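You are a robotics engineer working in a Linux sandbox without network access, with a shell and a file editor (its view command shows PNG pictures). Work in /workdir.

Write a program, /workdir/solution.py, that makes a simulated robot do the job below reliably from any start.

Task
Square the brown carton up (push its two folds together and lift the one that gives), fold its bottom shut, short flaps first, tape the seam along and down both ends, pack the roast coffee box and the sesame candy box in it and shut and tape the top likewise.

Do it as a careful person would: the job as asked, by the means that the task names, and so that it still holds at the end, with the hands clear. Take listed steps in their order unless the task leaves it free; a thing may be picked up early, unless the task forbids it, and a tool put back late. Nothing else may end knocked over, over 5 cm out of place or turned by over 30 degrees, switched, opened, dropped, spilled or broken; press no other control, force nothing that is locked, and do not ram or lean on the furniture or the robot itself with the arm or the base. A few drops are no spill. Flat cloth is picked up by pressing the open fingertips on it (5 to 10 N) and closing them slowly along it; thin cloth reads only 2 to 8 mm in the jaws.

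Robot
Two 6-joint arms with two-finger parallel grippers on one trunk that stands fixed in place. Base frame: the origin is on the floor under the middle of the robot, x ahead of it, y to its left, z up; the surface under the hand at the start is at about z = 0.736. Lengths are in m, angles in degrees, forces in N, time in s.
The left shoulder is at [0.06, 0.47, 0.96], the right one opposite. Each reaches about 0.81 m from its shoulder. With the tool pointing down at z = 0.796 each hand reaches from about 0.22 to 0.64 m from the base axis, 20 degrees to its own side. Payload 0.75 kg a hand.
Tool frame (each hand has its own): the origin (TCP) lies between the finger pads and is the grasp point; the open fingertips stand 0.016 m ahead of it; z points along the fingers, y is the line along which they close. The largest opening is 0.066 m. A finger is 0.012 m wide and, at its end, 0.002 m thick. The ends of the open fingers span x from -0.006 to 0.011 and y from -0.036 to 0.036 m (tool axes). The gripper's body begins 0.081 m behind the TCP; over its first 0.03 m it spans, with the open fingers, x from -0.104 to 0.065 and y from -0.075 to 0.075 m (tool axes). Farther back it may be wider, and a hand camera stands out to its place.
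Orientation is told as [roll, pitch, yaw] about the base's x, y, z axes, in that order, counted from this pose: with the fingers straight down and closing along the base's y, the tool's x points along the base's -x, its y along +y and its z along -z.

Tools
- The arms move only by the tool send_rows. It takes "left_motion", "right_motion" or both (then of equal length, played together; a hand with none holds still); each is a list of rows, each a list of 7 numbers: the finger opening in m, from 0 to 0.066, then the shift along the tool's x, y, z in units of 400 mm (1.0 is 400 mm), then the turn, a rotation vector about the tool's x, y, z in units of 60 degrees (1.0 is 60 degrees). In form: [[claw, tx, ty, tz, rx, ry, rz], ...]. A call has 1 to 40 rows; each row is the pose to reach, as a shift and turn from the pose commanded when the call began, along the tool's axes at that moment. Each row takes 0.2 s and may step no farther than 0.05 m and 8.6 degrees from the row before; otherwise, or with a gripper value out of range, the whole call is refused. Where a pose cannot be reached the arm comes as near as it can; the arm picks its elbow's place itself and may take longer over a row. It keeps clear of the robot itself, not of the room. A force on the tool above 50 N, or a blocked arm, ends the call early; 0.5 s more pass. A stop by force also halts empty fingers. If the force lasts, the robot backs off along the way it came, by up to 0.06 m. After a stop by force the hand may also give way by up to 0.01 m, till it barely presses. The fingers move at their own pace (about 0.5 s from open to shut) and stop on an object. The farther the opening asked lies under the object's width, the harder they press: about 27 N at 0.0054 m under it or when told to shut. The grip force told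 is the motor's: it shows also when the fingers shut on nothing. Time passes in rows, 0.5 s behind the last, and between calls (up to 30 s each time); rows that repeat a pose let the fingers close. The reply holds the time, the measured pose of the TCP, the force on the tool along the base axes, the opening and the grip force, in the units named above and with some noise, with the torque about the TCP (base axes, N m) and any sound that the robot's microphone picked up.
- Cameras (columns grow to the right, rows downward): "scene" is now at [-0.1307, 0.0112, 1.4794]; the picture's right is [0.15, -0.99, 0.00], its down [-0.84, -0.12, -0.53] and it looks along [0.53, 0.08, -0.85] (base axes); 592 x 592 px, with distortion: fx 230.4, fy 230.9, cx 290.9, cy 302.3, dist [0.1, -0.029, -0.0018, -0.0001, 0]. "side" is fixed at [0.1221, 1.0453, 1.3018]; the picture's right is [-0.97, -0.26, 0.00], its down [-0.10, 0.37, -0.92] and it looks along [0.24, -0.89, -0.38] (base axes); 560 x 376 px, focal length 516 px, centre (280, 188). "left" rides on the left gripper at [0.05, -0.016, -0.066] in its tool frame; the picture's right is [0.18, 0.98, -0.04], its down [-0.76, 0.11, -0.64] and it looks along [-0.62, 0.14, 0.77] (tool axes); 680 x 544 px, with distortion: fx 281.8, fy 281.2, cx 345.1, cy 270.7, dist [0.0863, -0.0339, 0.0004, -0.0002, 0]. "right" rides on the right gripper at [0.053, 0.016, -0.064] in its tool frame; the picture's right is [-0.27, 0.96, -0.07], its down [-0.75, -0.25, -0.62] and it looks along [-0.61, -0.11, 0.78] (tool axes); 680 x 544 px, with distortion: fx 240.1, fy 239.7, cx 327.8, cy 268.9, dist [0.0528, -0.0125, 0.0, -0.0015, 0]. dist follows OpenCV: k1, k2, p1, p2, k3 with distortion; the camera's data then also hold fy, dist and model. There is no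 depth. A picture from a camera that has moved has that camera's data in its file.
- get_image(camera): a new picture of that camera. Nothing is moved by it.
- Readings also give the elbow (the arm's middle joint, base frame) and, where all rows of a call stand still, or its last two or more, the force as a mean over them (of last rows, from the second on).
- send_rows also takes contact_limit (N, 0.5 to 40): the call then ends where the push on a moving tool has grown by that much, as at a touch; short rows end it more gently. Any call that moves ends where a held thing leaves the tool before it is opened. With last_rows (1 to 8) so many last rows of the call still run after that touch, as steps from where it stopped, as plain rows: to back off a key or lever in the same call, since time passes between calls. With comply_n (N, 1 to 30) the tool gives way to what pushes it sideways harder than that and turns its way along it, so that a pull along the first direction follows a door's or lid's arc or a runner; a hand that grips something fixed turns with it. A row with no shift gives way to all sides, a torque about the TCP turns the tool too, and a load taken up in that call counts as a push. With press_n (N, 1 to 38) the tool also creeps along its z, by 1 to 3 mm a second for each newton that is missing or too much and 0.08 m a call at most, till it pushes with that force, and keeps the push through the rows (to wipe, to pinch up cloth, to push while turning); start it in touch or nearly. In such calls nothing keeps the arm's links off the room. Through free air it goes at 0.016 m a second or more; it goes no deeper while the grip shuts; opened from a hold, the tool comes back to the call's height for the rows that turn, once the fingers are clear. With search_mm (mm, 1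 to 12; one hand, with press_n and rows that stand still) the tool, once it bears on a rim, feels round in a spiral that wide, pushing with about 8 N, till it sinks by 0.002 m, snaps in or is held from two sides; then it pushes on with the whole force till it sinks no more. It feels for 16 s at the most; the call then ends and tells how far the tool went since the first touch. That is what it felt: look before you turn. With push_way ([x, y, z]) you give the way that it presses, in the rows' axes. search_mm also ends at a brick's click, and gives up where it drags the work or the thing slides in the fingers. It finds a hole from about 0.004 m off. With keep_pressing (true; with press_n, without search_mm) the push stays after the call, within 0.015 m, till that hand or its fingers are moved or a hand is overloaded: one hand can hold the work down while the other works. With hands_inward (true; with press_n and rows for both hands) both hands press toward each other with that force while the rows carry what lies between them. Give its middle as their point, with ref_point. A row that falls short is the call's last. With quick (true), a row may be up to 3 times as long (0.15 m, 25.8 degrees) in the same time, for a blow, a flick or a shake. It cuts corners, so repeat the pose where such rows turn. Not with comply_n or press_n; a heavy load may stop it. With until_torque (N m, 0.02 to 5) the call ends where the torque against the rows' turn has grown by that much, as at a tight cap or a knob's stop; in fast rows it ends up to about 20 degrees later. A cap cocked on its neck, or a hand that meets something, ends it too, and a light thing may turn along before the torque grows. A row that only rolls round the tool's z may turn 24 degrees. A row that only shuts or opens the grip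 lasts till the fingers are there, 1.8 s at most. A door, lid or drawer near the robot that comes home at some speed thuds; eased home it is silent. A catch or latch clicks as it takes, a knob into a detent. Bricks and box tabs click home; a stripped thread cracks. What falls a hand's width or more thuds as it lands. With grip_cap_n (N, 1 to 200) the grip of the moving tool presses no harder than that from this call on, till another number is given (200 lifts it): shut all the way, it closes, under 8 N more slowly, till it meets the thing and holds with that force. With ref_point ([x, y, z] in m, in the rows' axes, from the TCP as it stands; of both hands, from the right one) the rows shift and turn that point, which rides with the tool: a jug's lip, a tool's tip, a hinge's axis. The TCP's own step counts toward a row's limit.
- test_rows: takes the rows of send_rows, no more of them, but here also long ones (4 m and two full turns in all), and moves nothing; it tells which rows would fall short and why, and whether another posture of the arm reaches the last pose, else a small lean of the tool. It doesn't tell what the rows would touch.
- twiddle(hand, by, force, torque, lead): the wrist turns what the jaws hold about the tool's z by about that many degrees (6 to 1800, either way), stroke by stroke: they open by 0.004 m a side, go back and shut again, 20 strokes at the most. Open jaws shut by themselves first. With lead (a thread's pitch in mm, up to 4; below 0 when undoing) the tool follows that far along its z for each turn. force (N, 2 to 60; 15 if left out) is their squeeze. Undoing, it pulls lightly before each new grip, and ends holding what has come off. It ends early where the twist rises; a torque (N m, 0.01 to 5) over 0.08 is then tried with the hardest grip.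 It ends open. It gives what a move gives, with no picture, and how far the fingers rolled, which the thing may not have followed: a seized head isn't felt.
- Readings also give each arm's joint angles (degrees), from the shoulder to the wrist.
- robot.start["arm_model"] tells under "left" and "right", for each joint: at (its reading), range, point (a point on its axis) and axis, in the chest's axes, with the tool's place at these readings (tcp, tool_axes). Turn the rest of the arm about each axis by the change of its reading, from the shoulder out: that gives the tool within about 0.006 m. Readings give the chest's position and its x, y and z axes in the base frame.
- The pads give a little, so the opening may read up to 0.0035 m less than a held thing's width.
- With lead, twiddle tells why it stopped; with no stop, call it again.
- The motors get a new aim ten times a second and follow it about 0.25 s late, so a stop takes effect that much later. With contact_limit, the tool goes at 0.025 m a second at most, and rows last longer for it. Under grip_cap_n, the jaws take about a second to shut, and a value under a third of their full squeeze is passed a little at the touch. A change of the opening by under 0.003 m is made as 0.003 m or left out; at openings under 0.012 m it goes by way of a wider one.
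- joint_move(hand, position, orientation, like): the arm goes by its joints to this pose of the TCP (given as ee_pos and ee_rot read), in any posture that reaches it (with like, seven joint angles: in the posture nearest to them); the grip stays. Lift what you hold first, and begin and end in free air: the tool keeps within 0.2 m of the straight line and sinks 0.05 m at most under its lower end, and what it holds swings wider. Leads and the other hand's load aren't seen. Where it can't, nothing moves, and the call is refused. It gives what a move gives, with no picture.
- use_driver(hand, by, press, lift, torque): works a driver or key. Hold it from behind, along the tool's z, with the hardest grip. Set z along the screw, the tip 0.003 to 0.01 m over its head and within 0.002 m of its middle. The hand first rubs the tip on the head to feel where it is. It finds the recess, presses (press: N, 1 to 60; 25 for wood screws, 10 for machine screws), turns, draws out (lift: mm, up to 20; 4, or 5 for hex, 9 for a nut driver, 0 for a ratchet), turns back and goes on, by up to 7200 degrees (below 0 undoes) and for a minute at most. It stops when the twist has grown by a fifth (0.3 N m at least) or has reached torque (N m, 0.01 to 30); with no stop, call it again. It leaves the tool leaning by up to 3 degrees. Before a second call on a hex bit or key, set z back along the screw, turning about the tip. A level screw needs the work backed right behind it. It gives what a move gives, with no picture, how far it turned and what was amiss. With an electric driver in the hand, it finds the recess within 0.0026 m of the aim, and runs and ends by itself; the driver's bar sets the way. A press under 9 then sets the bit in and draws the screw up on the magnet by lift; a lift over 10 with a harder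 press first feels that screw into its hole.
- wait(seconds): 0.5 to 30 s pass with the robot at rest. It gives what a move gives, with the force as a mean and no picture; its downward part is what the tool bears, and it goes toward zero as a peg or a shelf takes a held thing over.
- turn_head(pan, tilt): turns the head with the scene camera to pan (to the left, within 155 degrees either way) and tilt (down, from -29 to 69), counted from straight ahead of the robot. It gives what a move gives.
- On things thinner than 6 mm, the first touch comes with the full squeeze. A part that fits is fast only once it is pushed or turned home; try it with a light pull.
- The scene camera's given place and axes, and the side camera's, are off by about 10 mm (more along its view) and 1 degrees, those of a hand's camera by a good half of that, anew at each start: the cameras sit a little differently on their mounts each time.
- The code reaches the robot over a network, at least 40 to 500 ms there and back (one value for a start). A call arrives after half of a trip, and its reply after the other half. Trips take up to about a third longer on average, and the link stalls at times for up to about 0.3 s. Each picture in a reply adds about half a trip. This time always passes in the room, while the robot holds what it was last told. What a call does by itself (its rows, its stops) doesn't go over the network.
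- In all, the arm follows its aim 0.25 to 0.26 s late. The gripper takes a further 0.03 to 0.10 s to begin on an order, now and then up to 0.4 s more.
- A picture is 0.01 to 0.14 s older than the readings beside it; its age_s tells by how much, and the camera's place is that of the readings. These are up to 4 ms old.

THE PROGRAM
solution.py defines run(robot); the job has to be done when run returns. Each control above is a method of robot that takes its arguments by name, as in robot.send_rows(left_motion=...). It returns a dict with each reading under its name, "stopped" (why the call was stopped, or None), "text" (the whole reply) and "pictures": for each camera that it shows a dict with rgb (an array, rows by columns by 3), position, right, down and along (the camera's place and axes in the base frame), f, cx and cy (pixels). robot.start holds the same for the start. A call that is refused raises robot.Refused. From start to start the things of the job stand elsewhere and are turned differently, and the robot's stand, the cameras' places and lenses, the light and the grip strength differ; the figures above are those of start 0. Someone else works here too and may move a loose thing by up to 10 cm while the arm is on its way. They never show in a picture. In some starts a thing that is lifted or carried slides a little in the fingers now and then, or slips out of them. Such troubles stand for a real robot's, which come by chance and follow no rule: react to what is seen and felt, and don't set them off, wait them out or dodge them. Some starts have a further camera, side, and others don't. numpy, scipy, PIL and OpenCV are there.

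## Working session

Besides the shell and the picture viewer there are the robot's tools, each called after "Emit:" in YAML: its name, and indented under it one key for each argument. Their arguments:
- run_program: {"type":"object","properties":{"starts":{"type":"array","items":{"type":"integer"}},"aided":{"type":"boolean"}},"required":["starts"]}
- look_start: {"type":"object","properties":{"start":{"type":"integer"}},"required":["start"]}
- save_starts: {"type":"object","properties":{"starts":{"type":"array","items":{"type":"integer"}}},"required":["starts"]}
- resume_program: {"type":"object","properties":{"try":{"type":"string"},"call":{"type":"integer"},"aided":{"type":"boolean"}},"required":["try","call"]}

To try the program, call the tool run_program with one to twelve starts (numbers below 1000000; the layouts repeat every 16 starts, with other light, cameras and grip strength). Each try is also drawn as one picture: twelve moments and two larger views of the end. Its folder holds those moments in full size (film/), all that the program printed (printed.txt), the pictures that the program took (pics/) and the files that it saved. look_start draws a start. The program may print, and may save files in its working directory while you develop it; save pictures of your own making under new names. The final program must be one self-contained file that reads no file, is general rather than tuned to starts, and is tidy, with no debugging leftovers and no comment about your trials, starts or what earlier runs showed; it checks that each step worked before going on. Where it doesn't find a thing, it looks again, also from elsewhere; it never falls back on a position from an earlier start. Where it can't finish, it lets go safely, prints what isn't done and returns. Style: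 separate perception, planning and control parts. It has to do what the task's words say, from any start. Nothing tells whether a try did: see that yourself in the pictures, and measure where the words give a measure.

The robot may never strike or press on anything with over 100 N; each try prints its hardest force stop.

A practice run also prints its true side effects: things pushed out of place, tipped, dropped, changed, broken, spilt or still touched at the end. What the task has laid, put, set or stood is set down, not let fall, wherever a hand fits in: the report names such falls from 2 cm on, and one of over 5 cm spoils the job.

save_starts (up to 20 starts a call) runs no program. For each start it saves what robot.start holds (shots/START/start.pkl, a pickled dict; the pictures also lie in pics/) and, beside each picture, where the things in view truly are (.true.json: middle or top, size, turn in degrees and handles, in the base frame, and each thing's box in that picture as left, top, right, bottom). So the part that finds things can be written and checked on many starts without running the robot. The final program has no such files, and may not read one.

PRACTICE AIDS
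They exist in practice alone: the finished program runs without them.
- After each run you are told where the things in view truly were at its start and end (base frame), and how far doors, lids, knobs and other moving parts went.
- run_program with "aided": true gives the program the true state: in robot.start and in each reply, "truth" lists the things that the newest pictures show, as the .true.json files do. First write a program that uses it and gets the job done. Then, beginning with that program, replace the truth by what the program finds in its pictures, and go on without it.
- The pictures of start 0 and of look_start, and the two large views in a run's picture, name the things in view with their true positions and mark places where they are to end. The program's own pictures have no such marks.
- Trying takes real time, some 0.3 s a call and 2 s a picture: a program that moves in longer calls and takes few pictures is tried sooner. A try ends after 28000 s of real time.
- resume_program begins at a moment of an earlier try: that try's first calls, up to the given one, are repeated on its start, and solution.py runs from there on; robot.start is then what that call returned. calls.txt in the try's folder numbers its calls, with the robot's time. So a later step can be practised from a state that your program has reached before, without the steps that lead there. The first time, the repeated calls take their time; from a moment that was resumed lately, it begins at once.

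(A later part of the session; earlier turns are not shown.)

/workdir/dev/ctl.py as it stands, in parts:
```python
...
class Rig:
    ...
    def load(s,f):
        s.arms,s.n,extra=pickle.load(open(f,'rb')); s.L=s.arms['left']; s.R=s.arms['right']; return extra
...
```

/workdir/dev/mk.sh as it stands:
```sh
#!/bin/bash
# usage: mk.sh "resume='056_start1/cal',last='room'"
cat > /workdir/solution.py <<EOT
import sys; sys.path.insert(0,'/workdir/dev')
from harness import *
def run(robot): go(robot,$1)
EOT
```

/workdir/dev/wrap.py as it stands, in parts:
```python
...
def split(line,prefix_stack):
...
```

```bash
cd /workdir/dev; cat mont.py | head -20; python3 - <<'E'
from lib import *
import glob
r='/workdir/runs/124_start256'
F=sorted(glob.glob(r+'/pics/*_scene.png'),key=lambda f:int(f.split('/')[-1].split('_')[0]))
print(len(F),[f.split('/')[-1][:3] for f in F])
E
grep -n "get_image" ../runs/124_start256/calls.txt | wc -l; cat ../runs/124_start256/printed.txt
```

```text
#!/usr/bin/env python3
"""mont.py out cols width files... (suffix :r = rotate 180, :x0,y0,x1,y1 = crop)"""
import sys,cv2,numpy as np,os
out,cols,w=sys.argv[1],int(sys.argv[2]),int(sys.argv[3]); T=[]
crop=os.environ.get('CROP')
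for f in sys.argv[4:]:
    parts=f.split(':'); im=cv2.imread(parts[0])
    if crop and len(parts)==1: parts.append(crop)
    for o in parts[1:]:
        if o=='r': im=im[::-1,::-1]
        elif o: x0,y0,x1,y1=map(int,o.split(',')); im=im[y0:y1,x0:x1]
    s=w/im.shape[1]; im=cv2.resize(im,(w,int(im.shape[0]*s)),interpolation=cv2.INTER_CUBIC if s>1 else cv2.INTER_AREA)
    cv2.putText(im,os.path.basename(parts[0])[:-4],(3,14),0,0.5,(0,0,255),1); T.append(im)
h=max(t.shape[0] for t in T); T=[np.pad(t,((0,h-t.shape[0]),(0,0),(0,0))) for t in T]
while len(T)%cols: T.append(T[0]*0)
cv2.imwrite(out,np.vstack([np.hstack(T[i:i+cols]) for i in range(0,len(T),cols)]))
89 ['000', '009', '076', '078', '080', '082', '086', '089', '111', '114', '135', '139', '157', '165', '223', '225', '227', '231', '233', '237', '255', '266', '272', '276', '289', '293', '307', '310', '346', '362', '385', '387', '390', '398', '406', '417', '428', '439', '450', '453', '469', '472', '485', '488', '501', '504', '520', '523', '539', '542', '559', '561', '564', '572', '575', '617', '619', '621', '626', '630', '635', '640', '649', '653', '666', '668', '672', '675', '688', '701', '706', '709', '722', '735', '742', '752', '755', '790', '806', '828', '830', '833', '841', '844', '888', '890', '892', '897', '903']
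155
Trying again, because stopped in row 23 (right hand): the held thing left the tool; the commanded pose is now the measured one
Trying again, because the tape gun is not back in its place
The carton is packed, shut and taped.
```

View /workdir/runs/124_start256/film.png

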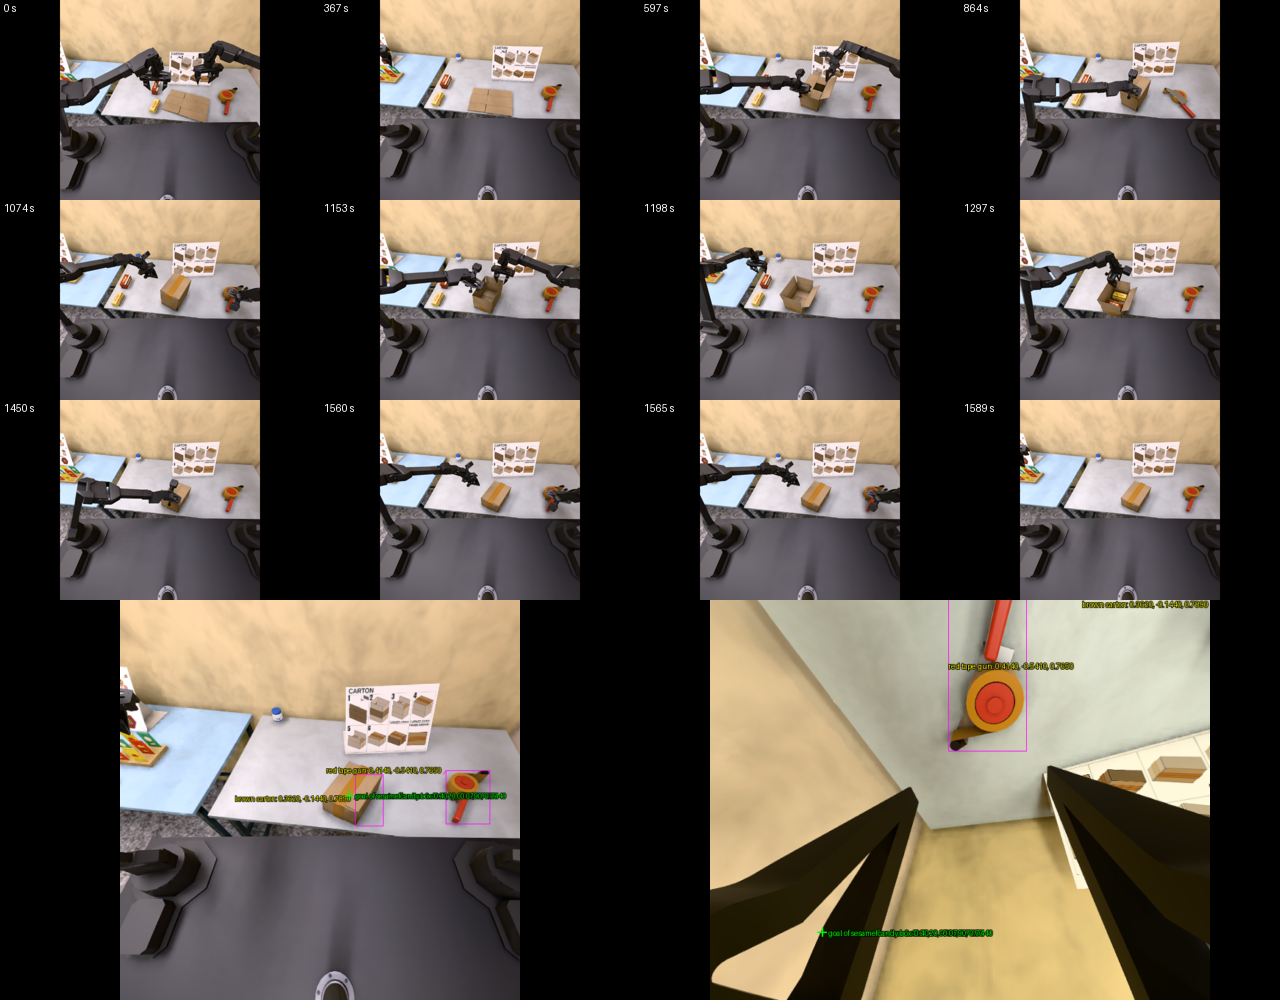

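```bash
cd /workdir/runs/124_start256/pics; CROP=280,130,560,290 python3 /workdir/dev/mont.py /tmp/m.png 4 320 $(for n in 398 406 417 428 439 450 469 485 501 520 539 559; do echo ${n}_scene.png; done)
```

```text
(no output)
```

View /tmp/m.png

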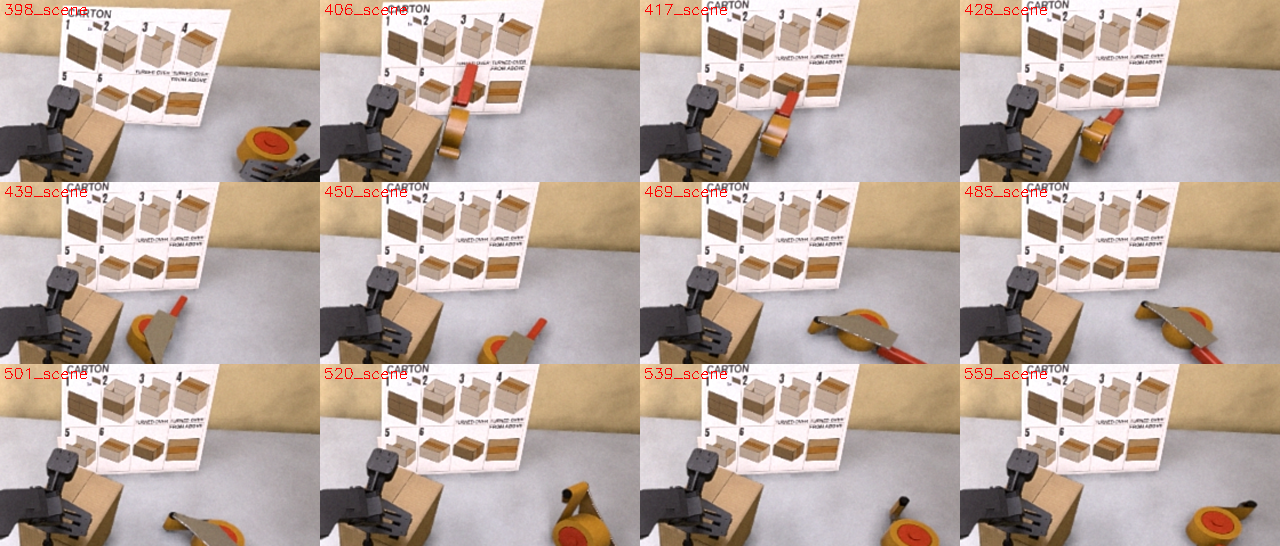

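```bash
cd /workdir/dev; python3 - <<'E'
from lib import *
import glob
r='/workdir/runs/124_start258'
key=lambda f:int(f.split('/')[-1].split('_')[0])
F=[f for f in sorted(glob.glob(r+'/pics/*_right.png'),key=key)]
calls={int(l.split()[0]):l.split()[-1] for l in open(r+'/calls.txt')}
print([(key(f),round(json.load(open(f[:-3]+'json'))['along'][1],1)) for f in F if key(f)>380])
print([key(f) for f in sorted(glob.glob(r+'/pics/*_scene.png'),key=key) if key(f)>380])
E
```

```text
[(387, 0.2), (398, 0.8), (454, 0.9), (457, 0.9), (460, 0.9), (463, 0.9), (466, 1.0), (469, 1.0), (486, 0.2), (497, 0.8), (554, 0.9), (557, 0.9), (584, -0.3), (669, 0.3), (681, 0.7), (759, 0.2), (770, 0.8), (824, 0.9), (827, 0.9), (836, -0.0)]
[381, 383, 386, 394, 397, 447, 449, 451, 456, 462, 468, 477, 482, 485, 493, 496, 547, 549, 551, 556, 560, 565, 569, 578, 582, 595, 597, 600, 613, 626, 631, 634, 647, 660, 667, 677, 680, 715, 731, 753, 755, 758, 766, 769, 817, 819, 821, 826, 832, 835, 848]
```

```bash
cd /workdir/runs/124_start258/pics; CROP=200,60,560,400 python3 /workdir/dev/mont.py /tmp/m.png 4 320 454_right.png 460_right.png 466_right.png 554_right.png
```

```text
(no output)
```

View /tmp/m.png

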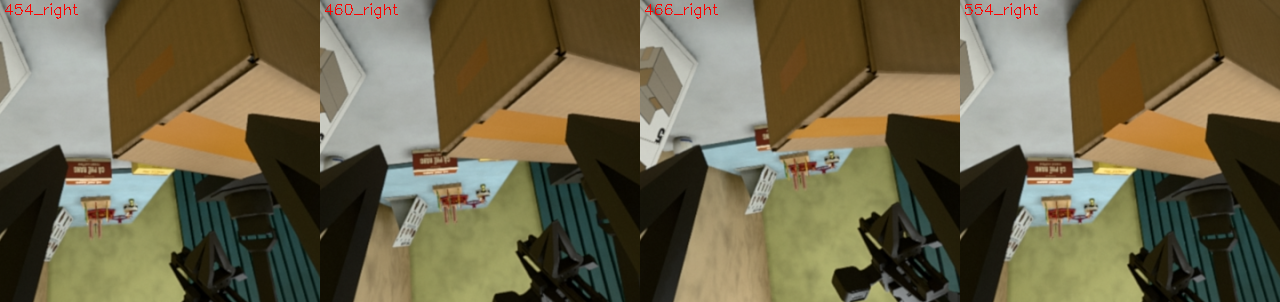

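```bash
cd /workdir; dev/mk.sh "last=None"; cat solution.py
```

```text
import sys; sys.path.insert(0,'/workdir/dev')
from harness import *
def run(robot): go(robot,last=None)
```

Emit:
run_program:
  starts: [250,252,259]
  aided: true

```text
start 250: the program ran to its end; ended at 1276 s after 645 calls; force stops 0; side effects: none; picture: runs/125_start250/film.png
truly, at the start (base frame, m): brown carton middle [0.313, 0.001, 0.746], turned -93.0 degrees; roast coffee box middle [0.466, 0.203, 0.773], turned -127.0 degrees; brown carton inside top [0.269, 0.003, 0.823], turned -93.0 degrees; sesame candy box middle [0.344, 0.19, 0.764], turned -109.0 degrees; brown carton back wall middle [0.306, -0.149, 0.756], turned to 178.0 degrees (shut 90.0, open 0.0); brown carton back top flap middle [0.395, -0.153, 0.756], turned to 0.0 degrees (shut 90.0, open 0.0); brown carton back bottom flap middle [0.217, -0.145, 0.756], turned to 0.0 degrees (shut 90.0, open 0.0); brown carton front top flap middle [0.402, -0.004, 0.746], turned to 0.0 degrees (shut 90.0, open 0.0); brown carton left wall middle [0.315, 0.036, 0.753], turned to 2.0 degrees (shut 90.0, open 0.0); brown carton left top flap middle [0.4, 0.032, 0.753], turned to 0.0 degrees (shut 90.0, open 0.0); brown carton front bottom flap middle [0.225, 0.005, 0.746], turned to 0.0 degrees (shut 90.0, open 0.0); brown carton left bottom flap middle [0.23, 0.04, 0.753], turned to 0.0 degrees (shut 90.0, open 0.0); carton leaflet middle [0.656, -0.028, 0.877], turned -97.0 degrees; paper paste jar middle [0.802, 0.43, 0.778], turned -68.0 degrees
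truly, at the end (base frame, m): brown carton middle [0.367, -0.134, 0.797], turned 155.0 degrees; roast coffee box middle [0.342, -0.035, 0.781], turned 66.0 degrees; brown carton inside top [0.4, -0.065, 0.752], turned 155.0 degrees; sesame candy box middle [0.412, -0.066, 0.769], turned -114.0 degrees; red tape gun middle [0.499, -0.458, 0.774], turned -27.0 degrees
truly, parts that move: brown carton back wall turns from 90 (shut) to 0 (open) degrees: 178 at the start, 45 to 178 on the way, 92.4 at the end; brown carton back top flap turns from 90 (shut) to 0 (open) degrees: 0 at the start, -25.8 to 90.5 on the way, 90.3 at the end; brown carton back bottom flap turns from 90 (shut) to 0 (open) degrees: 0 at the start, -25.2 to 90.6 on the way, 90 at the end; brown carton front top flap turns from 90 (shut) to 0 (open) degrees: 0 at the start, -82.6 to 90.3 on the way, 90.3 at the end; brown carton left wall turns from 90 (shut) to 0 (open) degrees: 2 at the start, 2 to 135 on the way, 87.6 at the end; brown carton left top flap turns from 90 (shut) to 0 (open) degrees: 0 at the start, -0.4 to 102.5 on the way, 90 at the end; brown carton front bottom flap turns from 90 (shut) to 0 (open) degrees: 0 at the start, -82.8 to 90.3 on the way, 90 at the end; brown carton left bottom flap turns from 90 (shut) to 0 (open) degrees: 0 at the start, -5.1 to 102.3 on the way, 89.7 at the end
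reached park 645 1276.2

start 252: the program ran to its end; ended at 1342 s after 754 calls; force stops 0; side effects: none; picture: runs/125_start252/film.png
truly, at the start (base frame, m): roast coffee box middle [0.406, 0.014, 0.776], turned 104.0 degrees; brown carton inside top [0.577, -0.158, 0.824], turned 177.0 degrees; sesame candy box middle [0.517, 0.035, 0.766], turned 172.0 degrees; brown carton right wall middle [0.39, -0.194, 0.75], turned to 2.0 degrees (shut 90.0, open 0.0); brown carton back wall middle [0.425, -0.196, 0.756], turned to 178.0 degrees (shut 90.0, open 0.0); brown carton right top flap middle [0.386, -0.279, 0.75], turned to -0.0 degrees (shut 90.0, open 0.0); brown carton back top flap middle [0.421, -0.284, 0.756], turned to 0.0 degrees (shut 90.0, open 0.0); brown carton right bottom flap middle [0.394, -0.109, 0.75], turned to -0.0 degrees (shut 90.0, open 0.0); brown carton back bottom flap middle [0.429, -0.107, 0.756], turned to 0.0 degrees (shut 90.0, open 0.0); brown carton front top flap middle [0.571, -0.291, 0.747], turned to 0.0 degrees (shut 90.0, open 0.0); brown carton left wall middle [0.61, -0.204, 0.754], turned to 2.0 degrees (shut 90.0, open 0.0); brown carton front bottom flap middle [0.579, -0.114, 0.747], turned to 0.0 degrees (shut 90.0, open 0.0); brown carton left top flap middle [0.606, -0.289, 0.754], turned to 0.0 degrees (shut 90.0, open 0.0); brown carton left bottom flap middle [0.614, -0.119, 0.754], turned to 0.0 degrees (shut 90.0, open 0.0)
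truly, at the end (base frame, m): brown carton middle [0.361, -0.149, 0.798], turned 154.0 degrees; roast coffee box middle [0.336, -0.048, 0.783], turned 69.0 degrees; brown carton inside top [0.394, -0.08, 0.753], turned 154.0 degrees; sesame candy box middle [0.41, -0.086, 0.771], turned 65.0 degrees; red tape gun middle [0.469, -0.615, 0.774], turned -32.0 degrees; yellow lantern pane middle [0.485, 0.833, 0.806], turned -89.0 degrees
truly, parts that move: brown carton right wall turns from 90 (shut) to 0 (open) degrees: 2 at the start, 2 to 135 on the way, 87.4 at the end; brown carton back wall turns from 90 (shut) to 0 (open) degrees: 178 at the start, 45 to 178 on the way, 92.6 at the end; brown carton right top flap turns from 90 (shut) to 0 (open) degrees: -0 at the start, -0 to 104.5 on the way, 90 at the end; brown carton back top flap turns from 90 (shut) to 0 (open) degrees: 0 at the start, -27 to 90.5 on the way, 90.3 at the end; brown carton right bottom flap turns from 90 (shut) to 0 (open) degrees: -0 at the start, -1 to 108 on the way, 89.7 at the end; brown carton back bottom flap turns from 90 (shut) to 0 (open) degrees: 0 at the start, -25.8 to 90.6 on the way, 90 at the end; brown carton front top flap turns from 90 (shut) to 0 (open) degrees: 0 at the start, -83.1 to 90.3 on the way, 90.3 at the end; brown carton left wall turns from 90 (shut) to 0 (open) degrees: 2 at the start, 2 to 135 on the way, 87.4 at the end
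STOP 339 fold_short_flaps:538<fold:591 stopped in row 1 (left hand): the held thing left the tool; the commanded pose is now the measured one
reached park 754 1341.7

start 259: the program ran to its end; ended at 737 s after 394 calls; force stops 0; side effects: gift carton back bottom is still touched; parcel gun is still touched; picture: runs/125_start259/film.png
truly, at the start (base frame, m): brown carton middle [0.497, 0.006, 0.736], turned -99.0 degrees; roast coffee box middle [0.394, 0.18, 0.766], turned 160.0 degrees; brown carton inside top [0.453, 0.013, 0.813], turned -99.0 degrees; sesame candy box middle [0.571, 0.158, 0.755], turned 174.0 degrees; brown carton back bottom flap middle [0.386, -0.128, 0.745], turned to 0.0 degrees (shut 90.0, open 0.0); brown carton right bottom flap middle [0.384, -0.163, 0.739], turned to -0.0 degrees (shut 90.0, open 0.0); brown carton front bottom flap middle [0.41, 0.02, 0.736], turned to 0.0 degrees (shut 90.0, open 0.0); brown carton back wall middle [0.473, -0.142, 0.745], turned to 178.0 degrees (shut 90.0, open 0.0); brown carton left bottom flap middle [0.419, 0.054, 0.742], turned to 0.0 degrees (shut 90.0, open 0.0); brown carton right wall middle [0.468, -0.177, 0.739], turned to 2.0 degrees (shut 90.0, open 0.0); brown carton left wall middle [0.503, 0.041, 0.742], turned to 2.0 degrees (shut 90.0, open 0.0); brown carton back top flap middle [0.561, -0.156, 0.745], turned to 0.0 degrees (shut 90.0, open 0.0); brown carton right top flap middle [0.552, -0.19, 0.739], turned to -0.0 degrees (shut 90.0, open 0.0); brown carton front top flap middle [0.585, -0.008, 0.736], turned to 0.0 degrees (shut 90.0, open 0.0); brown carton left top flap middle [0.587, 0.027, 0.742], turned to 0.0 degrees (shut 90.0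, open 0.0)
truly, at the end (base frame, m): brown carton middle [0.437, -0.089, 0.861], turned -7.0 degrees; roast coffee box middle [0.54, 0.415, 0.766], turned 173.0 degrees; brown carton inside top [0.447, -0.013, 0.905], turned -7.0 degrees; sesame candy box middle [0.363, 0.505, 0.755], turned -173.0 degrees; brown carton left bottom flap middle [0.376, -0.005, 0.907], turned to 90.0 degrees (shut 90.0, open 0.0); red tape gun middle [0.544, -0.411, 0.823], turned -25.0 degrees; brown carton left wall middle [0.338, 0.001, 0.861], turned to 87.9 degrees (shut 90.0, open 0.0); brown carton back bottom flap middle [0.456, 0.025, 0.911], turned to 90.3 degrees (shut 90.0, open 0.0); brown carton front bottom flap middle [0.434, -0.119, 0.935], turned to -51.8 degrees (shut 90.0, open 0.0); brown carton back wall middle [0.461, 0.063, 0.861], turned to 92.1 degrees (shut 90.0, open 0.0); brown carton right bottom flap middle [0.522, -0.021, 0.907], turned to 90.0 degrees (shut 90.0, open 0.0); brown carton left top flap middle [0.338, 0.0, 0.776], turned to -0.0 degrees (shut 90.0, open 0.0); brown carton front top flap middle [0.437, -0.09, 0.772], turned to -1.3 degrees (shut 90.0, open 0.0); brown carton back top flap middle [0.461, 0.06, 0.772], turned to 4.3 degrees (shut 90.0, open 0.0); brown carton right wall middle [0.56, -0.027, 0.861], turned to 87.9 degrees (shut 90.0, open 0.0); brown carton right top flap middle [0.56, -0.027, 0.776], turned to 0.0 degrees (shut 90.0, open 0.0)
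truly, parts that move: brown carton back bottom flap turns from 90 (shut) to 0 (open) degrees: 0 at the start, -22.3 to 90.4 on the way, 90.3 at the end; brown carton right bottom flap turns from 90 (shut) to 0 (open) degrees: -0 at the start, -1.5 to 105.1 on the way, 90 at the end; brown carton front bottom flap turns from 90 (shut) to 0 (open) degrees: 0 at the start, -89.3 to 0.1 on the way, -51.8 at the end; brown carton back wall turns from 90 (shut) to 0 (open) degrees: 178 at the start, 45 to 178 on the way, 92.1 at the end; brown carton left bottom flap turns from 90 (shut) to 0 (open) degrees: 0 at the start, -4.9 to 104.8 on the way, 90 at the end; brown carton right wall turns from 90 (shut) to 0 (open) degrees: 2 at the start, 2 to 135 on the way, 87.9 at the end; brown carton left wall turns from 90 (shut) to 0 (open) degrees: 2 at the start, 2 to 135 on the way, 87.9 at the end; brown carton back top flap turns from 90 (shut) to 0 (open) degrees: 0 at the start, -0.5 to 4.3 on the way, 4.3 at the end
STOP 116 swing:132<travel:139<slide_flat:322 left hand out of reach, approached as far as the arm can: row 11 (row 11: the arm can't take that pose from this posture; short by 0.017 m and 5.0 degrees)
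322 Trying again, because the right hand cannot reach [0.19 0.03 0.99]
346 Trying again, because the right hand cannot reach [0.19 0.03 0.99]
370 Trying again, because the carton does not look as it should
FAIL tape Failure('the right hand cannot reach [0.19 0.03 0.99]') 394 [931, 783, 664, 138, 21]
```

```bash
cd /workdir; sed -n 455,593p src/h_job.py; awk '$1>=285 && $1<=394 || /^==|^done/' runs/125_start259/log.txt | grep -v "^  " | cut -c1-260
```

```text
        rig.move(left.to(raised(down, 0.02)), speed=0.06)
        rig.move(left.to(down), speed=0.03)
        rig.move(left.to(grip=0.035), hold=2)
        rig.move(left.to(raised(down, 0.06)))
        self.see_carton(goal, STANDING_SPREAD)

    def pinch(self, *arms):
        for arm in arms:
            arm.ease()
        self.rig.move(*(arm.to(grip=0) for arm in arms), hold=2)
        require(all(arm.holds and arm.gap < 2 * CARD for arm in arms), "the fingers missed a flap")

    def take_flaps(self, spread, ways):
        """Pinches flaps; ways gives, for each arm, the hold and the poses after it as a function of the carton."""
        for _ in range(3):
            expected = self.carton
            for arm, way in ways.items():
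                self.travel(arm, backed(way(expected)[0], 0.065), *way(expected), grip=0.045)
            carton = self.see_carton(expected, spread, *ways)
            holds = {arm: way(carton)[0] for arm, way in ways.items()}
            if all(close_to(hold, ways[arm](expected)[0], 0.025, 15) for arm, hold in holds.items()):
                self.rig.steer(*(arm.to(backed(hold, 0.045), hold) for arm, hold in holds.items()), most=2, speed=0.08)
                return self.pinch(*ways)
        raise Failure("the carton does not stay in its place")

    def square_up(self):
        """Bends the corners past square until they no longer spring back; the left hand keeps its hold."""
        rig, left, right = self.rig, self.left, self.right
        holds = {left: lambda carton: pinching(carton, -1, 6), right: lambda carton: pinching(carton, 1, -25)}

        def carry(*stages):
            cartons = [Carton(raised(self.places.squaring, HALF_TUBE + lift) @ turn_z(turn), corner)
                       for turn, corner, lift in stages]
            rig.move(*(arm.to(*map(hold, cartons)) for arm, hold in holds.items()), speed=0.08)
            return cartons[-1]

        for seconds in (15, 20, 30):
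            self.take_flaps(STANDING_SPREAD, {left: lambda carton: [holds[left](carton)],
                                              right: lambda carton: [holds[right](carton)]})
            carry((-35, 100, 0.004), (-60, 125, 0.004), (-70, 148, 0.004))
            rig.wait(seconds)
            goal = carry((-60, 125, 0.004), (-35, 100, 0.004), (0, 90, 0.004), (0, 90, 0))
            rig.move(left.to(grip=0.04), right.to(grip=0.04), hold=2)
            rig.move(left.to(backed(left.aim, 0.07)), right.to(backed(right.aim, 0.075)))
            if abs(self.see_carton(goal, STANDING_SPREAD).corner - 90) < 5:
                return
        raise Failure("the carton does not stay square")

    # Folding

    def splay(self, place):
        """Brings the carton to a place by its long flaps, and bends them outward so that a hand gets in."""
        rig, left, right = self.rig, self.left, self.right
        goal = Carton(place, upper=(*self.carton.upper[:2], -47, -12), lower=self.carton.lower).resting(self.room.bench)

        def way(side, angle):
            return lambda carton: [by_edge(carton.rim, side, carton.upper[2 + (side > 0)]),
                                   by_edge(goal.rim, side, angle)]

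        def bend(*angles):
            rig.move(left.to(*(by_edge(goal.rim, 1, angle / 3) for angle in angles)),
                     right.to(*(by_edge(goal.rim, -1, angle) for angle in angles)), speed=0.08)

        self.take_flaps(OPEN_SPREAD, {left: way(1, -15), right: way(-1, -47)})
        if self.carton.upper[2] > -42:
            bend(-45, -65, -84)
            rig.wait(10)
            bend(-65)
        bend(-47)
        rig.move(left.to(grip=0.03), right.to(grip=0.03), hold=2)
        rig.move(left.to(backed(left.aim, 0.07)), right.to(backed(right.aim, 0.08)))
        require(self.see_carton(goal, OPEN_SPREAD).upper[2] < -33, "the long flap does not stay aside")

    def fold_short_flaps(self):
        """Ends with the open right hand holding both of them down."""
        rig, left, right = self.rig, self.left, self.right
        self.take_flaps(OPEN_SPREAD, {right: lambda carton: [pinching(carton, 1, -25, 0)]})
        rig.move(right.to(push=-10 * Z))
        rim = self.carton.rim
        self.travel(left, raised(on_near_flap(rim, -25, 0.06), 0.05), on_near_flap(rim, 99, 0.044), grip=0.064)
        rig.move(left.to(on_near_flap(rim, -12, 0.055)))
        sweep = [on_near_flap(rim, angle, 0.055 - angle / 9000) for angle in (10, 30, 50, 70, 86, 99)]
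        rig.steer(left.to(*sweep), again=1)
        rig.move(left.to(on_near_flap(rim, 99, 0.044, 0.052), grip=0.052))
        left.ease(keep_force=True)
        rig.move(right.to(push=0))
        rig.move(right.to(grip=0.02), hold=1)
        rig.move(right.to(on_far_flap(rim, -10, 0.055), grip=OPEN), speed=0.05)
        sweep = [on_far_flap(rim, angle, 0.055 - angle / 12000) for angle in (10, 30, 50, 70, 90, 100)]
        rig.steer(right.to(*sweep), left.to())
        rig.steer(right.to(on_far_flap(rim, 98, 0.075), on_short_flaps(rim)), left.to(), speed=0.04, again=1)
        left.ease()
        rig.move(left.to(grip=0.06))
        rig.move(left.to(raised(left.aim, 0.05), leaning(rim, (-0.13, 0.05, 0.13), -26, 10), push=0), speed=0.08)
        rig.steer(right.to(), most=16, again=2)
        self.carton = replace(self.carton, upper=(96, 96, *self.carton.upper[2:]))

    def fold_long_flaps(self):
        """Ends with the open left hand astride the seam, holding both of them down."""
        rig, left, right = self.rig, self.left, self.right

        def way(carton):
            return [by_corner(carton.rim, angle) for angle in np.linspace(carton.upper[3], 58, 6)]

        self.take_flaps(OPEN_SPREAD, {left: way})
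        rim = self.carton.rim
        rig.move(left.to(*way(self.carton)))
        for angle, lag, gap in ((63, 15, 0.014), (70, 38, 0.024), (80, 65, 0.03), (90, 102, 0.03), (91, 114, 0.03)):
            rig.steer(left.to(by_corner(rim, angle, lag, gap), grip=gap), most=6)
        left.ease()
        rig.move(left.to(push=-8 * Z))
        right.ease()
        above = raised(right.aim, 0.04)
        rig.move(right.to(above, shift(*-0.04 * rim[:3, 1]) @ backed(above, 0.08), grip=0.04), speed=0.08)
        rig.move(left.to(on_left_flap(rim, 0), grip=0), speed=0.04)
        rig.move(left.to(push=-28 * Z))
        self.carton = replace(self.carton, upper=(90, 90, self.carton.upper[2], 90))
        rim = self.see_carton(self.carton, OPEN_SPREAD).rim
        require(apply(inverse(rim) @ left.pose, TIP * Z)[1] > 0.008, "the left hand slid off its flap")
        sweep = [on_right_flap(rim, angle) for angle in (-45, -15, 5, 25, 45, 62, 78)] + [on_right_flap(rim, 90, 0.05)]
        self.travel(right, on_right_flap(rim, -65, 0.095), *sweep, grip=0)
        rig.steer(right.to(*sweep), most=7)
        right.ease()
        rig.move(right.to(push=-15 * Z))
        rig.move(left.to(push=-3 * Z))
        for share in np.linspace(0, 1, 5):
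            tool = blend(on_left_flap(rim, 0.012), astride_seam(rim, 0.012), share)
            rig.move(left.to(tool, grip=share * OPEN), speed=0.05)
        rig.steer(left.to(astride_seam(rim, 0), push=-8 * Z), most=3)
        rig.move(left.to(push=-28 * Z), right.to(push=0))
        rig.move(right.to(backed(right.aim, 0.12)))
        self.park(right)
        self.see_carton(replace(self.carton, upper=SHUT), SHUT_SPREAD)

    def fold(self):
        self.splay(self.places.sealing)
        self.fold_short_flaps()
        self.fold_long_flaps()

== cal
done cal: call 60 t=120
== places
done places: call 67 t=130
== room1
done room1: call 90 t=168
== room
done room: call 113 t=204
== lay
done lay: call 139 t=241
== recal
done recal: call 148 t=263
== open
done open: call 173 t=302
== stand
done stand: call 190 t=336
== square
done square: call 207 t=377
== fold
300 see_carton [fold_long_flaps:587<fold:592] [ 0.445 -0.083  0.856] h-6.4 tilt0 c87 [90 90 90 90] err [ -9 -75   0][-10 -75   0][ -9 -75  -1][ -8 -74   0] | bbf=48 btf=-0 bw=93 fbf=-88 lbf=88 ltf=-0 lw=87 rbf=89 rtf=0 rw=87 sup [0.52, 0.36, 0.37] 1.1s
done fold: call 301 t=539
== tape
306 see_carton [hold_seam:772<tape:779] [ 0.454 -0.014  0.856] h-7.1 tilt0 c87 [90 90 90 90] err [-1 -1  0] |  sup [0.4, 0.63, 0.64] 1.0s
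311 see_gun [lift_gun:645<tape:782] [ 0.559 -0.407  0.728] -25 err [2 0 0] handle [2 1 0] sup [0.89, 0.57, 0.51, 0.23, 0.17, 0.89] 2.0s
315 see_gun [grip_gun:600<lift_gun:652<tape:782] [ 0.559 -0.408  0.728] -25 err [3 0 0] handle [3 0 0] sup [0.81, 0.17, 0.32, 0.18, 0.08, 0.81] 2.6s
322 see_carton [bring_gun:661<tape:783] [ 0.455 -0.009  0.856] h-6.4 tilt0 c87 [90 90 90 90] err [0 0 0][ 2 -1  0][ 4 -1  0][ 2 -1  0] | bbf=90 btf=4 bw=92 fbf=-52 ftf=-1 lbf=90 ltf=-0 lw=88 rbf=90 rtf=0 rw=88 sup [0.52, 0.36, 0.49] 1.2s
322 Trying again, because the right hand cannot reach [0.19 0.03 0.99]
333 see_gun [restore_gun:694<tape:781] [ 0.557 -0.403  0.728] -25 err [2 0 0] handle [2 0 0] sup [0.88, 0.56, 0.49, 0.29, 0.2, 0.88] 1.8s
335 see_gun [lift_gun:645<tape:782] [ 0.557 -0.403  0.728] -25 err [2 1 0] handle [2 0 0] sup [0.88, 0.56, 0.49, 0.29, 0.17, 0.88] 1.9s
339 see_gun [grip_gun:600<lift_gun:652<tape:782] [ 0.557 -0.404  0.728] -25 err [ 2 -1  0] handle [ 2 -1  0] sup [0.82, 0.16, 0.32, 0.15, 0.08, 0.82] 2.4s
346 see_carton [bring_gun:661<tape:783] [ 0.455 -0.009  0.856] h-6.4 tilt0 c87 [90 90 90 90] err [0 0 0][ 2 -1  0][ 4 -1  0][ 2 -1  0] | bbf=90 btf=4 bw=92 fbf=-52 ftf=-1 lbf=90 ltf=-0 lw=88 rbf=90 rtf=0 rw=88 sup [0.52, 0.38, 0.38] 1.0s
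346 Trying again, because the right hand cannot reach [0.19 0.03 0.99]
357 see_gun [restore_gun:694<tape:781] [ 0.555 -0.402  0.728] -25 err [3 1 0] handle [2 1 0] sup [0.88, 0.57, 0.51, 0.2, 0.17, 0.88] 1.8s
359 see_gun [lift_gun:645<tape:782] [ 0.555 -0.402  0.728] -25 err [3 1 0] handle [2 1 0] sup [0.88, 0.54, 0.53, 0.16, 0.16, 0.88] 1.9s
363 see_gun [grip_gun:600<lift_gun:652<tape:782] [ 0.555 -0.403  0.728] -25 err [3 0 0] handle [2 0 0] sup [0.85, 0.16, 0.34, 0.16, 0.08, 0.85] 2.5s
370 see_carton [bring_gun:661<tape:783] FAILED (the carton does not look as it should) guess [ 0.455 -0.009  0.856] h-6.4 tilt0 c87 [90 90 90 90] err [ 0 -1  0][ 2 -1  0][ 4 -2  0][ 2 -1  0] | bbf=90 btf=4 bw=92 fbf=-52 ftf=-1 lbf=90 ltf=-0 lw=88 rbf=90 rtf=0 
370 Trying again, because the carton does not look as it should
381 see_gun [restore_gun:694<tape:781] [ 0.557 -0.402  0.728] -25 err [3 1 0] handle [1 1 0] sup [0.89, 0.59, 0.51, 0.25, 0.18, 0.88] 1.9s
383 see_gun [lift_gun:645<tape:782] [ 0.557 -0.401  0.728] -25 err [3 1 0] handle [1 1 0] sup [0.89, 0.53, 0.52, 0.23, 0.24, 0.89] 1.8s
387 see_gun [grip_gun:600<lift_gun:652<tape:782] [ 0.557 -0.403  0.728] -24 err [3 0 0] handle [2 0 0] sup [0.84, 0.16, 0.37, 0.14, 0.17, 0.84] 2.3s
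394 see_carton [bring_gun:661<tape:783] [ 0.455 -0.008  0.856] h-6.6 tilt0 c86 [90 90 90 90] err [ 0 -1  0][ 2 -1  0][ 4 -1  0][ 2 -1  0] | bbf=90 btf=4 bw=92 fbf=-52 ftf=-1 lbf=90 ltf=-0 lw=88 rbf=90 rtf=0 rw=88 sup [0.51, 0.37, 0.38] 1.1s
```

```bash
cd /workdir; awk '$1>=207 && $1<=301' runs/125_start259/log.txt | sed 's/<fold:59[0-9]//; s/fold_short_flaps/fs/g; s/fold_long_flaps/fl/g' | cut -c1-215
```

```text
  208 381s [swing:132<travel:139<take_flaps:472] l [ 367   77 1026] lag[-1 -2  0] F[ 0 -1  2] g45.6/0N
  209 386s [swing:132<travel:139<take_flaps:472] r [ 402 -110 1028] lag[ 2 -2  3] F[0 0 2] g45.6/0N
213 see_carton [take_flaps:473<splay:518] [ 0.394 -0.022  0.856] h-25.6 tilt0 c89 [-2  2  1  2] err [1 0 0][ 3 -2  0][ 2 -1  0][2 0 0] | bbf=0 btf=1 bw=90 fbf=0 ftf=1 lbf=-1 ltf=0 lw=90 rbf=1 rtf=-0 rw=90 sup [0.9] 
  214 390s [take_flaps:476<splay:518] l [ 373   69 1006] lag[1 1 1] F[0 0 2] g45.6/0N | r [ 403 -109 1009] lag[-1  0  2] F[ 1 -1  2] g45.6/0N
  215 391s [take_flaps:476<splay:518] l [392  65 966] lag[-1 -2  0] F[ 0 -1  2] g45.6/0N | r [ 397 -108  970] lag[ 0  0 -3] F[6 6 2] g45.6/0N
  216 393s [pinch:464<take_flaps:477<splay:518] l [392  64 966] lag[-1 -1  1] F[-1  0  2] g2.7/24N | r [ 397 -107  968] lag[ 1 -1 -2] F[2 2 1] g2.4/24N
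  217 398s [bend:515<splay:520] l [401  49 961] lag[ 5  3 -2] F[ 4 -6  0] g3.3/24N | r [ 374 -199  915] lag[ 3 -2 -2] F[2 3 5] g2.7/24N
  219 410s [bend:515<splay:522] l [403  45 963] lag[ 0  1 -1] F[-3  4 -2] g2.7/24N | r [ 379 -195  934] lag[-1 -1 -2] F[ 0  1 -1] g2.4/24N
  220 412s [bend:515<splay:523] l [403  41 965] lag[-1  0  0] F[-4  6 -3] g2.7/24N | r [ 384 -185  950] lag[-1 -1 -3] F[0 0 0] g2.4/24N
  221 413s [splay:524] l [402  40 965] lag[-1  1 -1] F[-3  2 -1] g29.7/0N | r [ 384 -186  950] lag[-1 -1 -3] F[-1  0 -3] g30.6/0N
  222 415s [splay:525] l [ 381   69 1025] lag[1 0 0] F[ 2 -3 -1] g29.7/0N | r [ 365 -244 1001] lag[1 1 0] F[4 2 0] g30.6/0N
224 see_carton [splay:526] [ 0.399 -0.058  0.856] h-24.9 tilt0 c89 [ -2   4 -46  -7] err [0 0 0][ 3 -1  0][ 1 -1  0][2 0 0] | bbf=-10 btf=0 bw=90 fbf=-47 ftf=1 lbf=-1 ltf=0 lw=90 rbf=1 rtf=-0 rw=90 sup [0.97] 0.2s
  225 421s [swing:132<travel:139<take_flaps:472] r [ 490 -130 1020] lag[-2  1 -2] F[-6 -4 -2] g45.6/0N
228 see_carton [take_flaps:473<fs:531] [ 0.398 -0.057  0.856] h-24.5 tilt0 c90 [ -2   3 -46  -7] err [0 0 0][2 1 0][1 0 0][ 0 -1  0] | bbf=-10 btf=0 bw=90 fbf=-47 ftf=1 lbf=-1 ltf=0 lw=90 rbf=1 rtf=-0 rw=90 sup [0.8
  229 424s [take_flaps:476<fs:531] r [ 491 -121 1003] lag[ 0  0 -3] F[1 0 3] g45.6/0N
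  230 426s [take_flaps:476<fs:531] r [ 500 -105  954] lag[0 2 4] F[-6 -5 -1] g45.6/0N
  231 427s [pinch:464<take_flaps:477<fs:531] r [ 499 -104  954] lag[0 1 5] F[-5 -4  1] g2.4/24N
  232 429s [fs:532] r [ 500 -104  953] lag[0 0 6] F[6 4 8] g2.4/24N
  233 433s [swing:132<travel:139<fs:534] l [ 246   40 1005] lag[ 1 -3  0] F[0 0 2] g63.6/0N
  234 435s [fs:535] l [259  34 954] lag[-1 -3  1] F[ 1 -1  3] g63.6/0N
  235 436s [fs:537] l [274  19 957] lag[ 4  3 -1] F[-4  6  0] g63.3/0N
  236 437s [fs:537] l [288  10 953] lag[ 5  5 -5] F[-6  6  2] g63.3/0N
  237 438s [fs:537] l [305   8 940] lag[-1  2 -4] F[-5  4  4] g63.6/0N
  238 440s [fs:537] l [316   7 924] lag[-4  0 -4] F[-2  2  5] g64.2/2N
  239 441s [fs:537] l [318  11 904] lag[-5 -4  4] F[ 2 -3  6] g64.5/2N
  240 442s [fs:537] l [316  12 894] lag[-5 -5  4] F[ 2 -2  5] g64.5/2N
  241 443s [fs:537] l [317  12 895] lag[-5 -5  3] F[2 0 3] g64.5/2N
  242 444s [fs:538] l [314   1 903] lag[ 3  3 -2] F[-2  5  2] g52.5/0N
  243 446s [fs:540] r [ 497 -102  959] lag[ 3 -1  0] F[ 0  2 -4] g2.4/24N
  244 447s [fs:541] r [ 498 -101  964] lag[ 1 -3 -5] F[ 0  1 -4] g20.4/0N
  245 448s [fs:542] r [ 479 -103  975] lag[-1  1 -3] F[-6 -5 -1] g66.0/0N
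  246 450s [fs:544] r [467 -98 979] lag[-3  3 -2] F[-6 -5 -2] g66.0/0N | l [314  -1 904] lag[ 2  5 -4] F[-2  4  3] g52.5/0N
  247 451s [fs:544] r [461 -96 983] lag[-10   6  -7] F[-3 -5  3] g66.0/0N | l [314  -1 905] lag[ 2  6 -5] F[-1  0  5] g52.5/0N
  248 452s [fs:544] r [445 -87 970] lag[-2  2 -4] F[-4 -5  4] g66.0/0N | l [315   0 903] lag[ 1  4 -3] F[ 0 -2  4] g52.5/0N
  249 454s [fs:544] r [431 -82 953] lag[ 3  0 -2] F[9 5 4] g66.0/0N | l [314   2 900] lag[2 2 0] F[-2 -1  3] g52.5/0N
  250 455s [fs:544] r [429 -77 928] lag[ 4 -3  6] F[ 2 -1  7] g65.7/0N | l [314   3 900] lag[3 1 1] F[-1 -2  3] g52.5/0N
  251 456s [fs:544] r [430 -78 923] lag[ 4 -4  3] F[ 2 -1  7] g65.7/0N | l [314   3 901] lag[3 1 0] F[-1  0  4] g52.5/0N
  252 457s [fs:545] r [410 -72 925] lag[-2  2 -1] F[7 4 1] g66.0/0N | l [314   3 901] lag[2 2 0] F[-1  0  2] g52.5/0N
  253 459s [fs:545] r [375 -65 901] lag[ 5 -3 -1] F[5 6 1] g65.7/0N | l [317   4 901] lag[-1  1  0] F[-1 -1  2] g52.5/0N
  254 460s [fs:545] r [375 -65 901] lag[ 6 -3 -1] F[1 1 1] g65.7/0N | l [317   5 901] lag[-1  0  0] F[-1  0  2] g52.8/1N
  255 462s [fs:547] l [317   3 902] lag[ 0  2 -1] F[-2  5  1] g59.7/0N
  256 464s [fs:548] l [ 297   47 1055] lag[-1  3 -5] F[ 0  0 -2] g59.7/0N
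  257 466s [fs:549] r [375 -66 900] lag[ 6 -2 -1] F[0 1 2] g66.0/0N
  258 466s [fs:549] r [380 -69 902] lag[ 0  1 -2] F[-4 -2  1] g65.7/0N
  259 467s [fs:549] r [380 -69 902] lag[ 0  1 -2] F[-5 -2  2] g65.7/0N
  260 471s [swing:132<travel:139<take_flaps:472] l [ 299   87 1014] lag[-1  1  0] F[ 2 -5  0] g44.7/0N
263 see_carton [take_flaps:473<fl:559] [ 0.404 -0.061  0.856] h-23.2 tilt0 c87 [ 96  96 -45  -9] err [-1 -2  0][ 0 -3  0][ 2 -2  0][ 0 -1  0] | bbf=-10 btf=1 bw=92 fbf=-47 ftf=-0 lbf=95 ltf=-0 lw=88 rbf=95 rtf=-0 rw
  264 474s [take_flaps:476<fl:559] l [ 317   74 1003] lag[ 0  2 -1] F[-2  4  0] g44.7/0N
  265 476s [take_flaps:476<fl:559] l [346  58 975] lag[ 0  1 -2] F[-2  4  0] g44.7/0N
  266 477s [pinch:464<take_flaps:477<fl:559] l [348  57 974] lag[-2  2 -1] F[-3  4  0] g2.7/24N
  267 481s [fl:561] l [324  -3 945] lag[-4  0 -3] F[0 6 2] g2.7/24N
  268 482s [fl:563] l [324  -5 945] lag[ -6  -2 -10] F[ 1 -4  4] g15.0/3N
  269 484s [fl:563] l [320 -13 938] lag[-4  0 -9] F[ 2 -5  5] g24.9/2N
  270 486s [fl:563] l [318 -17 926] lag[-4 -1 -2] F[ 2 -4  4] g30.6/2N
  271 488s [fl:563] l [307 -18 929] lag[ 8  4 -8] F[-1  0  8] g30.0/0N
  272 489s [fl:563] l [311 -16 931] lag[ 5  4 -8] F[-3  1  9] g29.7/0N
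  273 490s [fl:565] l [312 -16 931] lag[ 5  4 -9] F[-3  3 12] g28.8/0N
  274 493s [fl:568] r [ 386 -136 1009] lag[0 2 2] F[ 1  2 -1] g39.9/0N
  275 496s [fl:569] l [338   5 916] lag[ 3 -3  9] F[-4  4  0] g0.0/20N
  276 498s [fl:570] l [330  20 880] lag[ 10 -18  46] F[1 0 1] g0.0/19N
278 see_carton [fl:572] [ 0.432 -0.082  0.856] h-23.8 tilt0 c85 [ 90  88 -45  96] err [-2  0  0][ 0 -1  0][ 3 -2  0][ 0 -1  0] | bbf=50 btf=-0 bw=93 fbf=-47 ftf=1 lbf=85 ltf=-0 lw=87 rbf=89 rtf=-0 rw=87 sup [0.9] 0.
  279 504s [swing:132<travel:139<fl:575] r [ 363 -250  948] lag[4 0 1] F[ 0 -1  2] g0.0/19N
  280 506s [fl:576] r [ 385 -209  950] lag[0 0 0] F[-4 -2  1] g0.0/19N
  281 508s [fl:576] r [ 396 -186  967] lag[-2  1  0] F[-1 -1 -4] g0.0/19N
  282 509s [fl:576] r [ 402 -168  970] lag[1 1 0] F[-4 -3  0] g0.0/18N
  283 511s [fl:576] r [ 411 -148  967] lag[ 0 -1  0] F[-5 -2  1] g0.0/18N
  284 512s [fl:576] r [ 422 -131  962] lag[-2  1 -2] F[-6 -3 -1] g0.0/19N
  285 514s [fl:576] r [ 424 -119  949] lag[ 1  0 -1] F[-5 -3  1] g0.0/19N
  286 515s [fl:576] r [ 427 -113  932] lag[1 0 1] F[-3 -5  1] g0.0/19N
  287 516s [fl:576] r [ 424 -119  920] lag[2 0 2] F[0 1 2] g0.0/19N
  288 518s [fl:578] r [ 419 -125  908] lag[ 6  6 14] F[0 0 1] g0.0/19N
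  289 520s [fl:579] l [340   1 923] lag[0 0 2] F[-1  0 -2] g0.0/19N
  290 522s [fl:582] l [368 -19 936] lag[1 0 2] F[-4  4 -1] g0.0/19N
  291 523s [fl:582] l [368 -28 935] lag[1 0 3] F[-3  6  0] g15.9/0N
  292 524s [fl:582] l [370 -35 936] lag[-1 -2  1] F[-2  7  0] g33.0/0N
  293 525s [fl:582] l [370 -45 936] lag[ 0 -1  1] F[-3  7  1] g48.9/0N
  294 527s [fl:582] l [373 -54 940] lag[-3  0 -2] F[-3  9  3] g65.7/0N
  295 528s [fl:583] l [374 -56 939] lag[ -3   1 -13] F[ 0  1 15] g65.1/0N
  296 530s [fl:584] l [373 -57 938] lag[ -3   2 -12] F[ 0  3 36] g65.7/0N | r [ 425 -126  913] lag[0 7 9] F[-3 -3 -9] g0.0/19N
  297 532s [fl:585] r [ 408 -190 1014] lag[ 0 -2  2] F[ 0  0 -2] g0.0/18N
  298 535s [swing:132<park:152<fl:586] r [ 371 -545 1120] lag[ 2 -1 -3] F[ 1  0 -3] g0.0/19N
300 see_carton [fl:587] [ 0.445 -0.083  0.856] h-6.4 tilt0 c87 [90 90 90 90] err [ -9 -75   0][-10 -75   0][ -9 -75  -1][ -8 -74   0] | bbf=48 btf=-0 bw=93 fbf=-88 lbf=88 ltf=-0 lw=87 rbf=89 rtf=0 rw=87 sup [0.52, 0
```

```bash
cd /workdir; sed -n '/^def by_corner/,/^def rolling/p' src/f_poses.py; sed -n '/^def fit_carton/,/^class GunColours/p' src/c_vision.py; python3 dev/mont.py /tmp/m.png 3 430 runs/125_start259/v263_carton.png:0,0,520,460 runs/125_start259/v278_carton.png runs/125_start259/v300_carton.png
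```

```text
def by_corner(rim, angle, lag=0, gap=CARD):
    """The left hand's hold on the left flap's near corner; opened, it can roll back on its outer fingertip."""
    face = rim @ shift(y=SIDE - CARD / 2) @ turn_x(angle) @ shift(-0.1, CARD / 2, 0.057)
    return face @ turn_x(-lag) @ frame((0, -gap / 2, 0.01), (sin(50), 0, -cos(50)), x=-X)


def by_edge(rim, side, angle):
    """The hold on the free edge of a long flap for the hand on that side."""
    hinge, lean = rim @ shift(-side * 0.04, side * (SIDE - CARD / 2)) @ turn_x(side * angle), 24 if side > 0 else -6
    return hinge @ frame((0, 0, 0.06), (sin(lean), 0, -cos(lean)), x=-X)


def on_right_flap(rim, angle, radius=0.058):
    inward, up = on_flap(angle, radius, 0.003)
    return leaning(rim, (0.005, inward - 0.077, up), 8, -np.clip(90 - angle, 38, 72), x=-X)


def on_left_flap(rim, height):
    return leaning(rim, (-0.078, 0.026, height + 0.005), -30, 24, x=-X)


def astride_seam(rim, height):
    return leaning(rim, (-0.06, 0, height + 0.005), -35, 0, x=-X)


def beside_seam(rim, height):
    return leaning(rim, (-0.02, 0.06, height), -30, 38, x=-X)


def rolling(rim, along, height, tilt):
def fit_carton(views, guess, spread, bench):
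    """Seeks the opened carton close to a guess, then farther off; gives (how well the views bear it out, carton)."""
    def carton(change):
        return guess.changed(change) if bench is None else guess.changed(change).resting(bench)

    def shape(change):
        return carton(change).shape()

    spread = np.array(spread, float)
    start = np.zeros(len(spread))
    results = [fit(views, shape, start, spread)]
    if results[0].support < 0.75:
        results.append(fit(views, shape, settle(views[:1], shape, start, spread), spread))
    if max(result.support for result in results) < 0.65:
        votes, steps = views[0].votes(views[0].warm), np.linspace(-0.12, 0.12, 9)
        changes = (np.r_[x, y, 0, 0, 0, turn, np.zeros(5)] for x, y, turn in product(steps, steps, range(-60, 61, 20)))
        start = max(changes, key=lambda change: views[0].cover(votes, shape(change)))
        results.append(fit(views, shape, settle(views[:1], shape, start, spread), spread))
    best = max(results, key=lambda result: result.support)
    return best.support * best.good, carton(best.values)


def find_carton(views, guesses, spread, bench=None):
    """The opened carton near one of the guesses, or None; with the bench's height given, it rests on it."""
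    support, carton = max((fit_carton(views, guess, spread, bench) for guess in guesses), key=lambda pair: pair[0])
    return carton if support else None


class GunColours:
```

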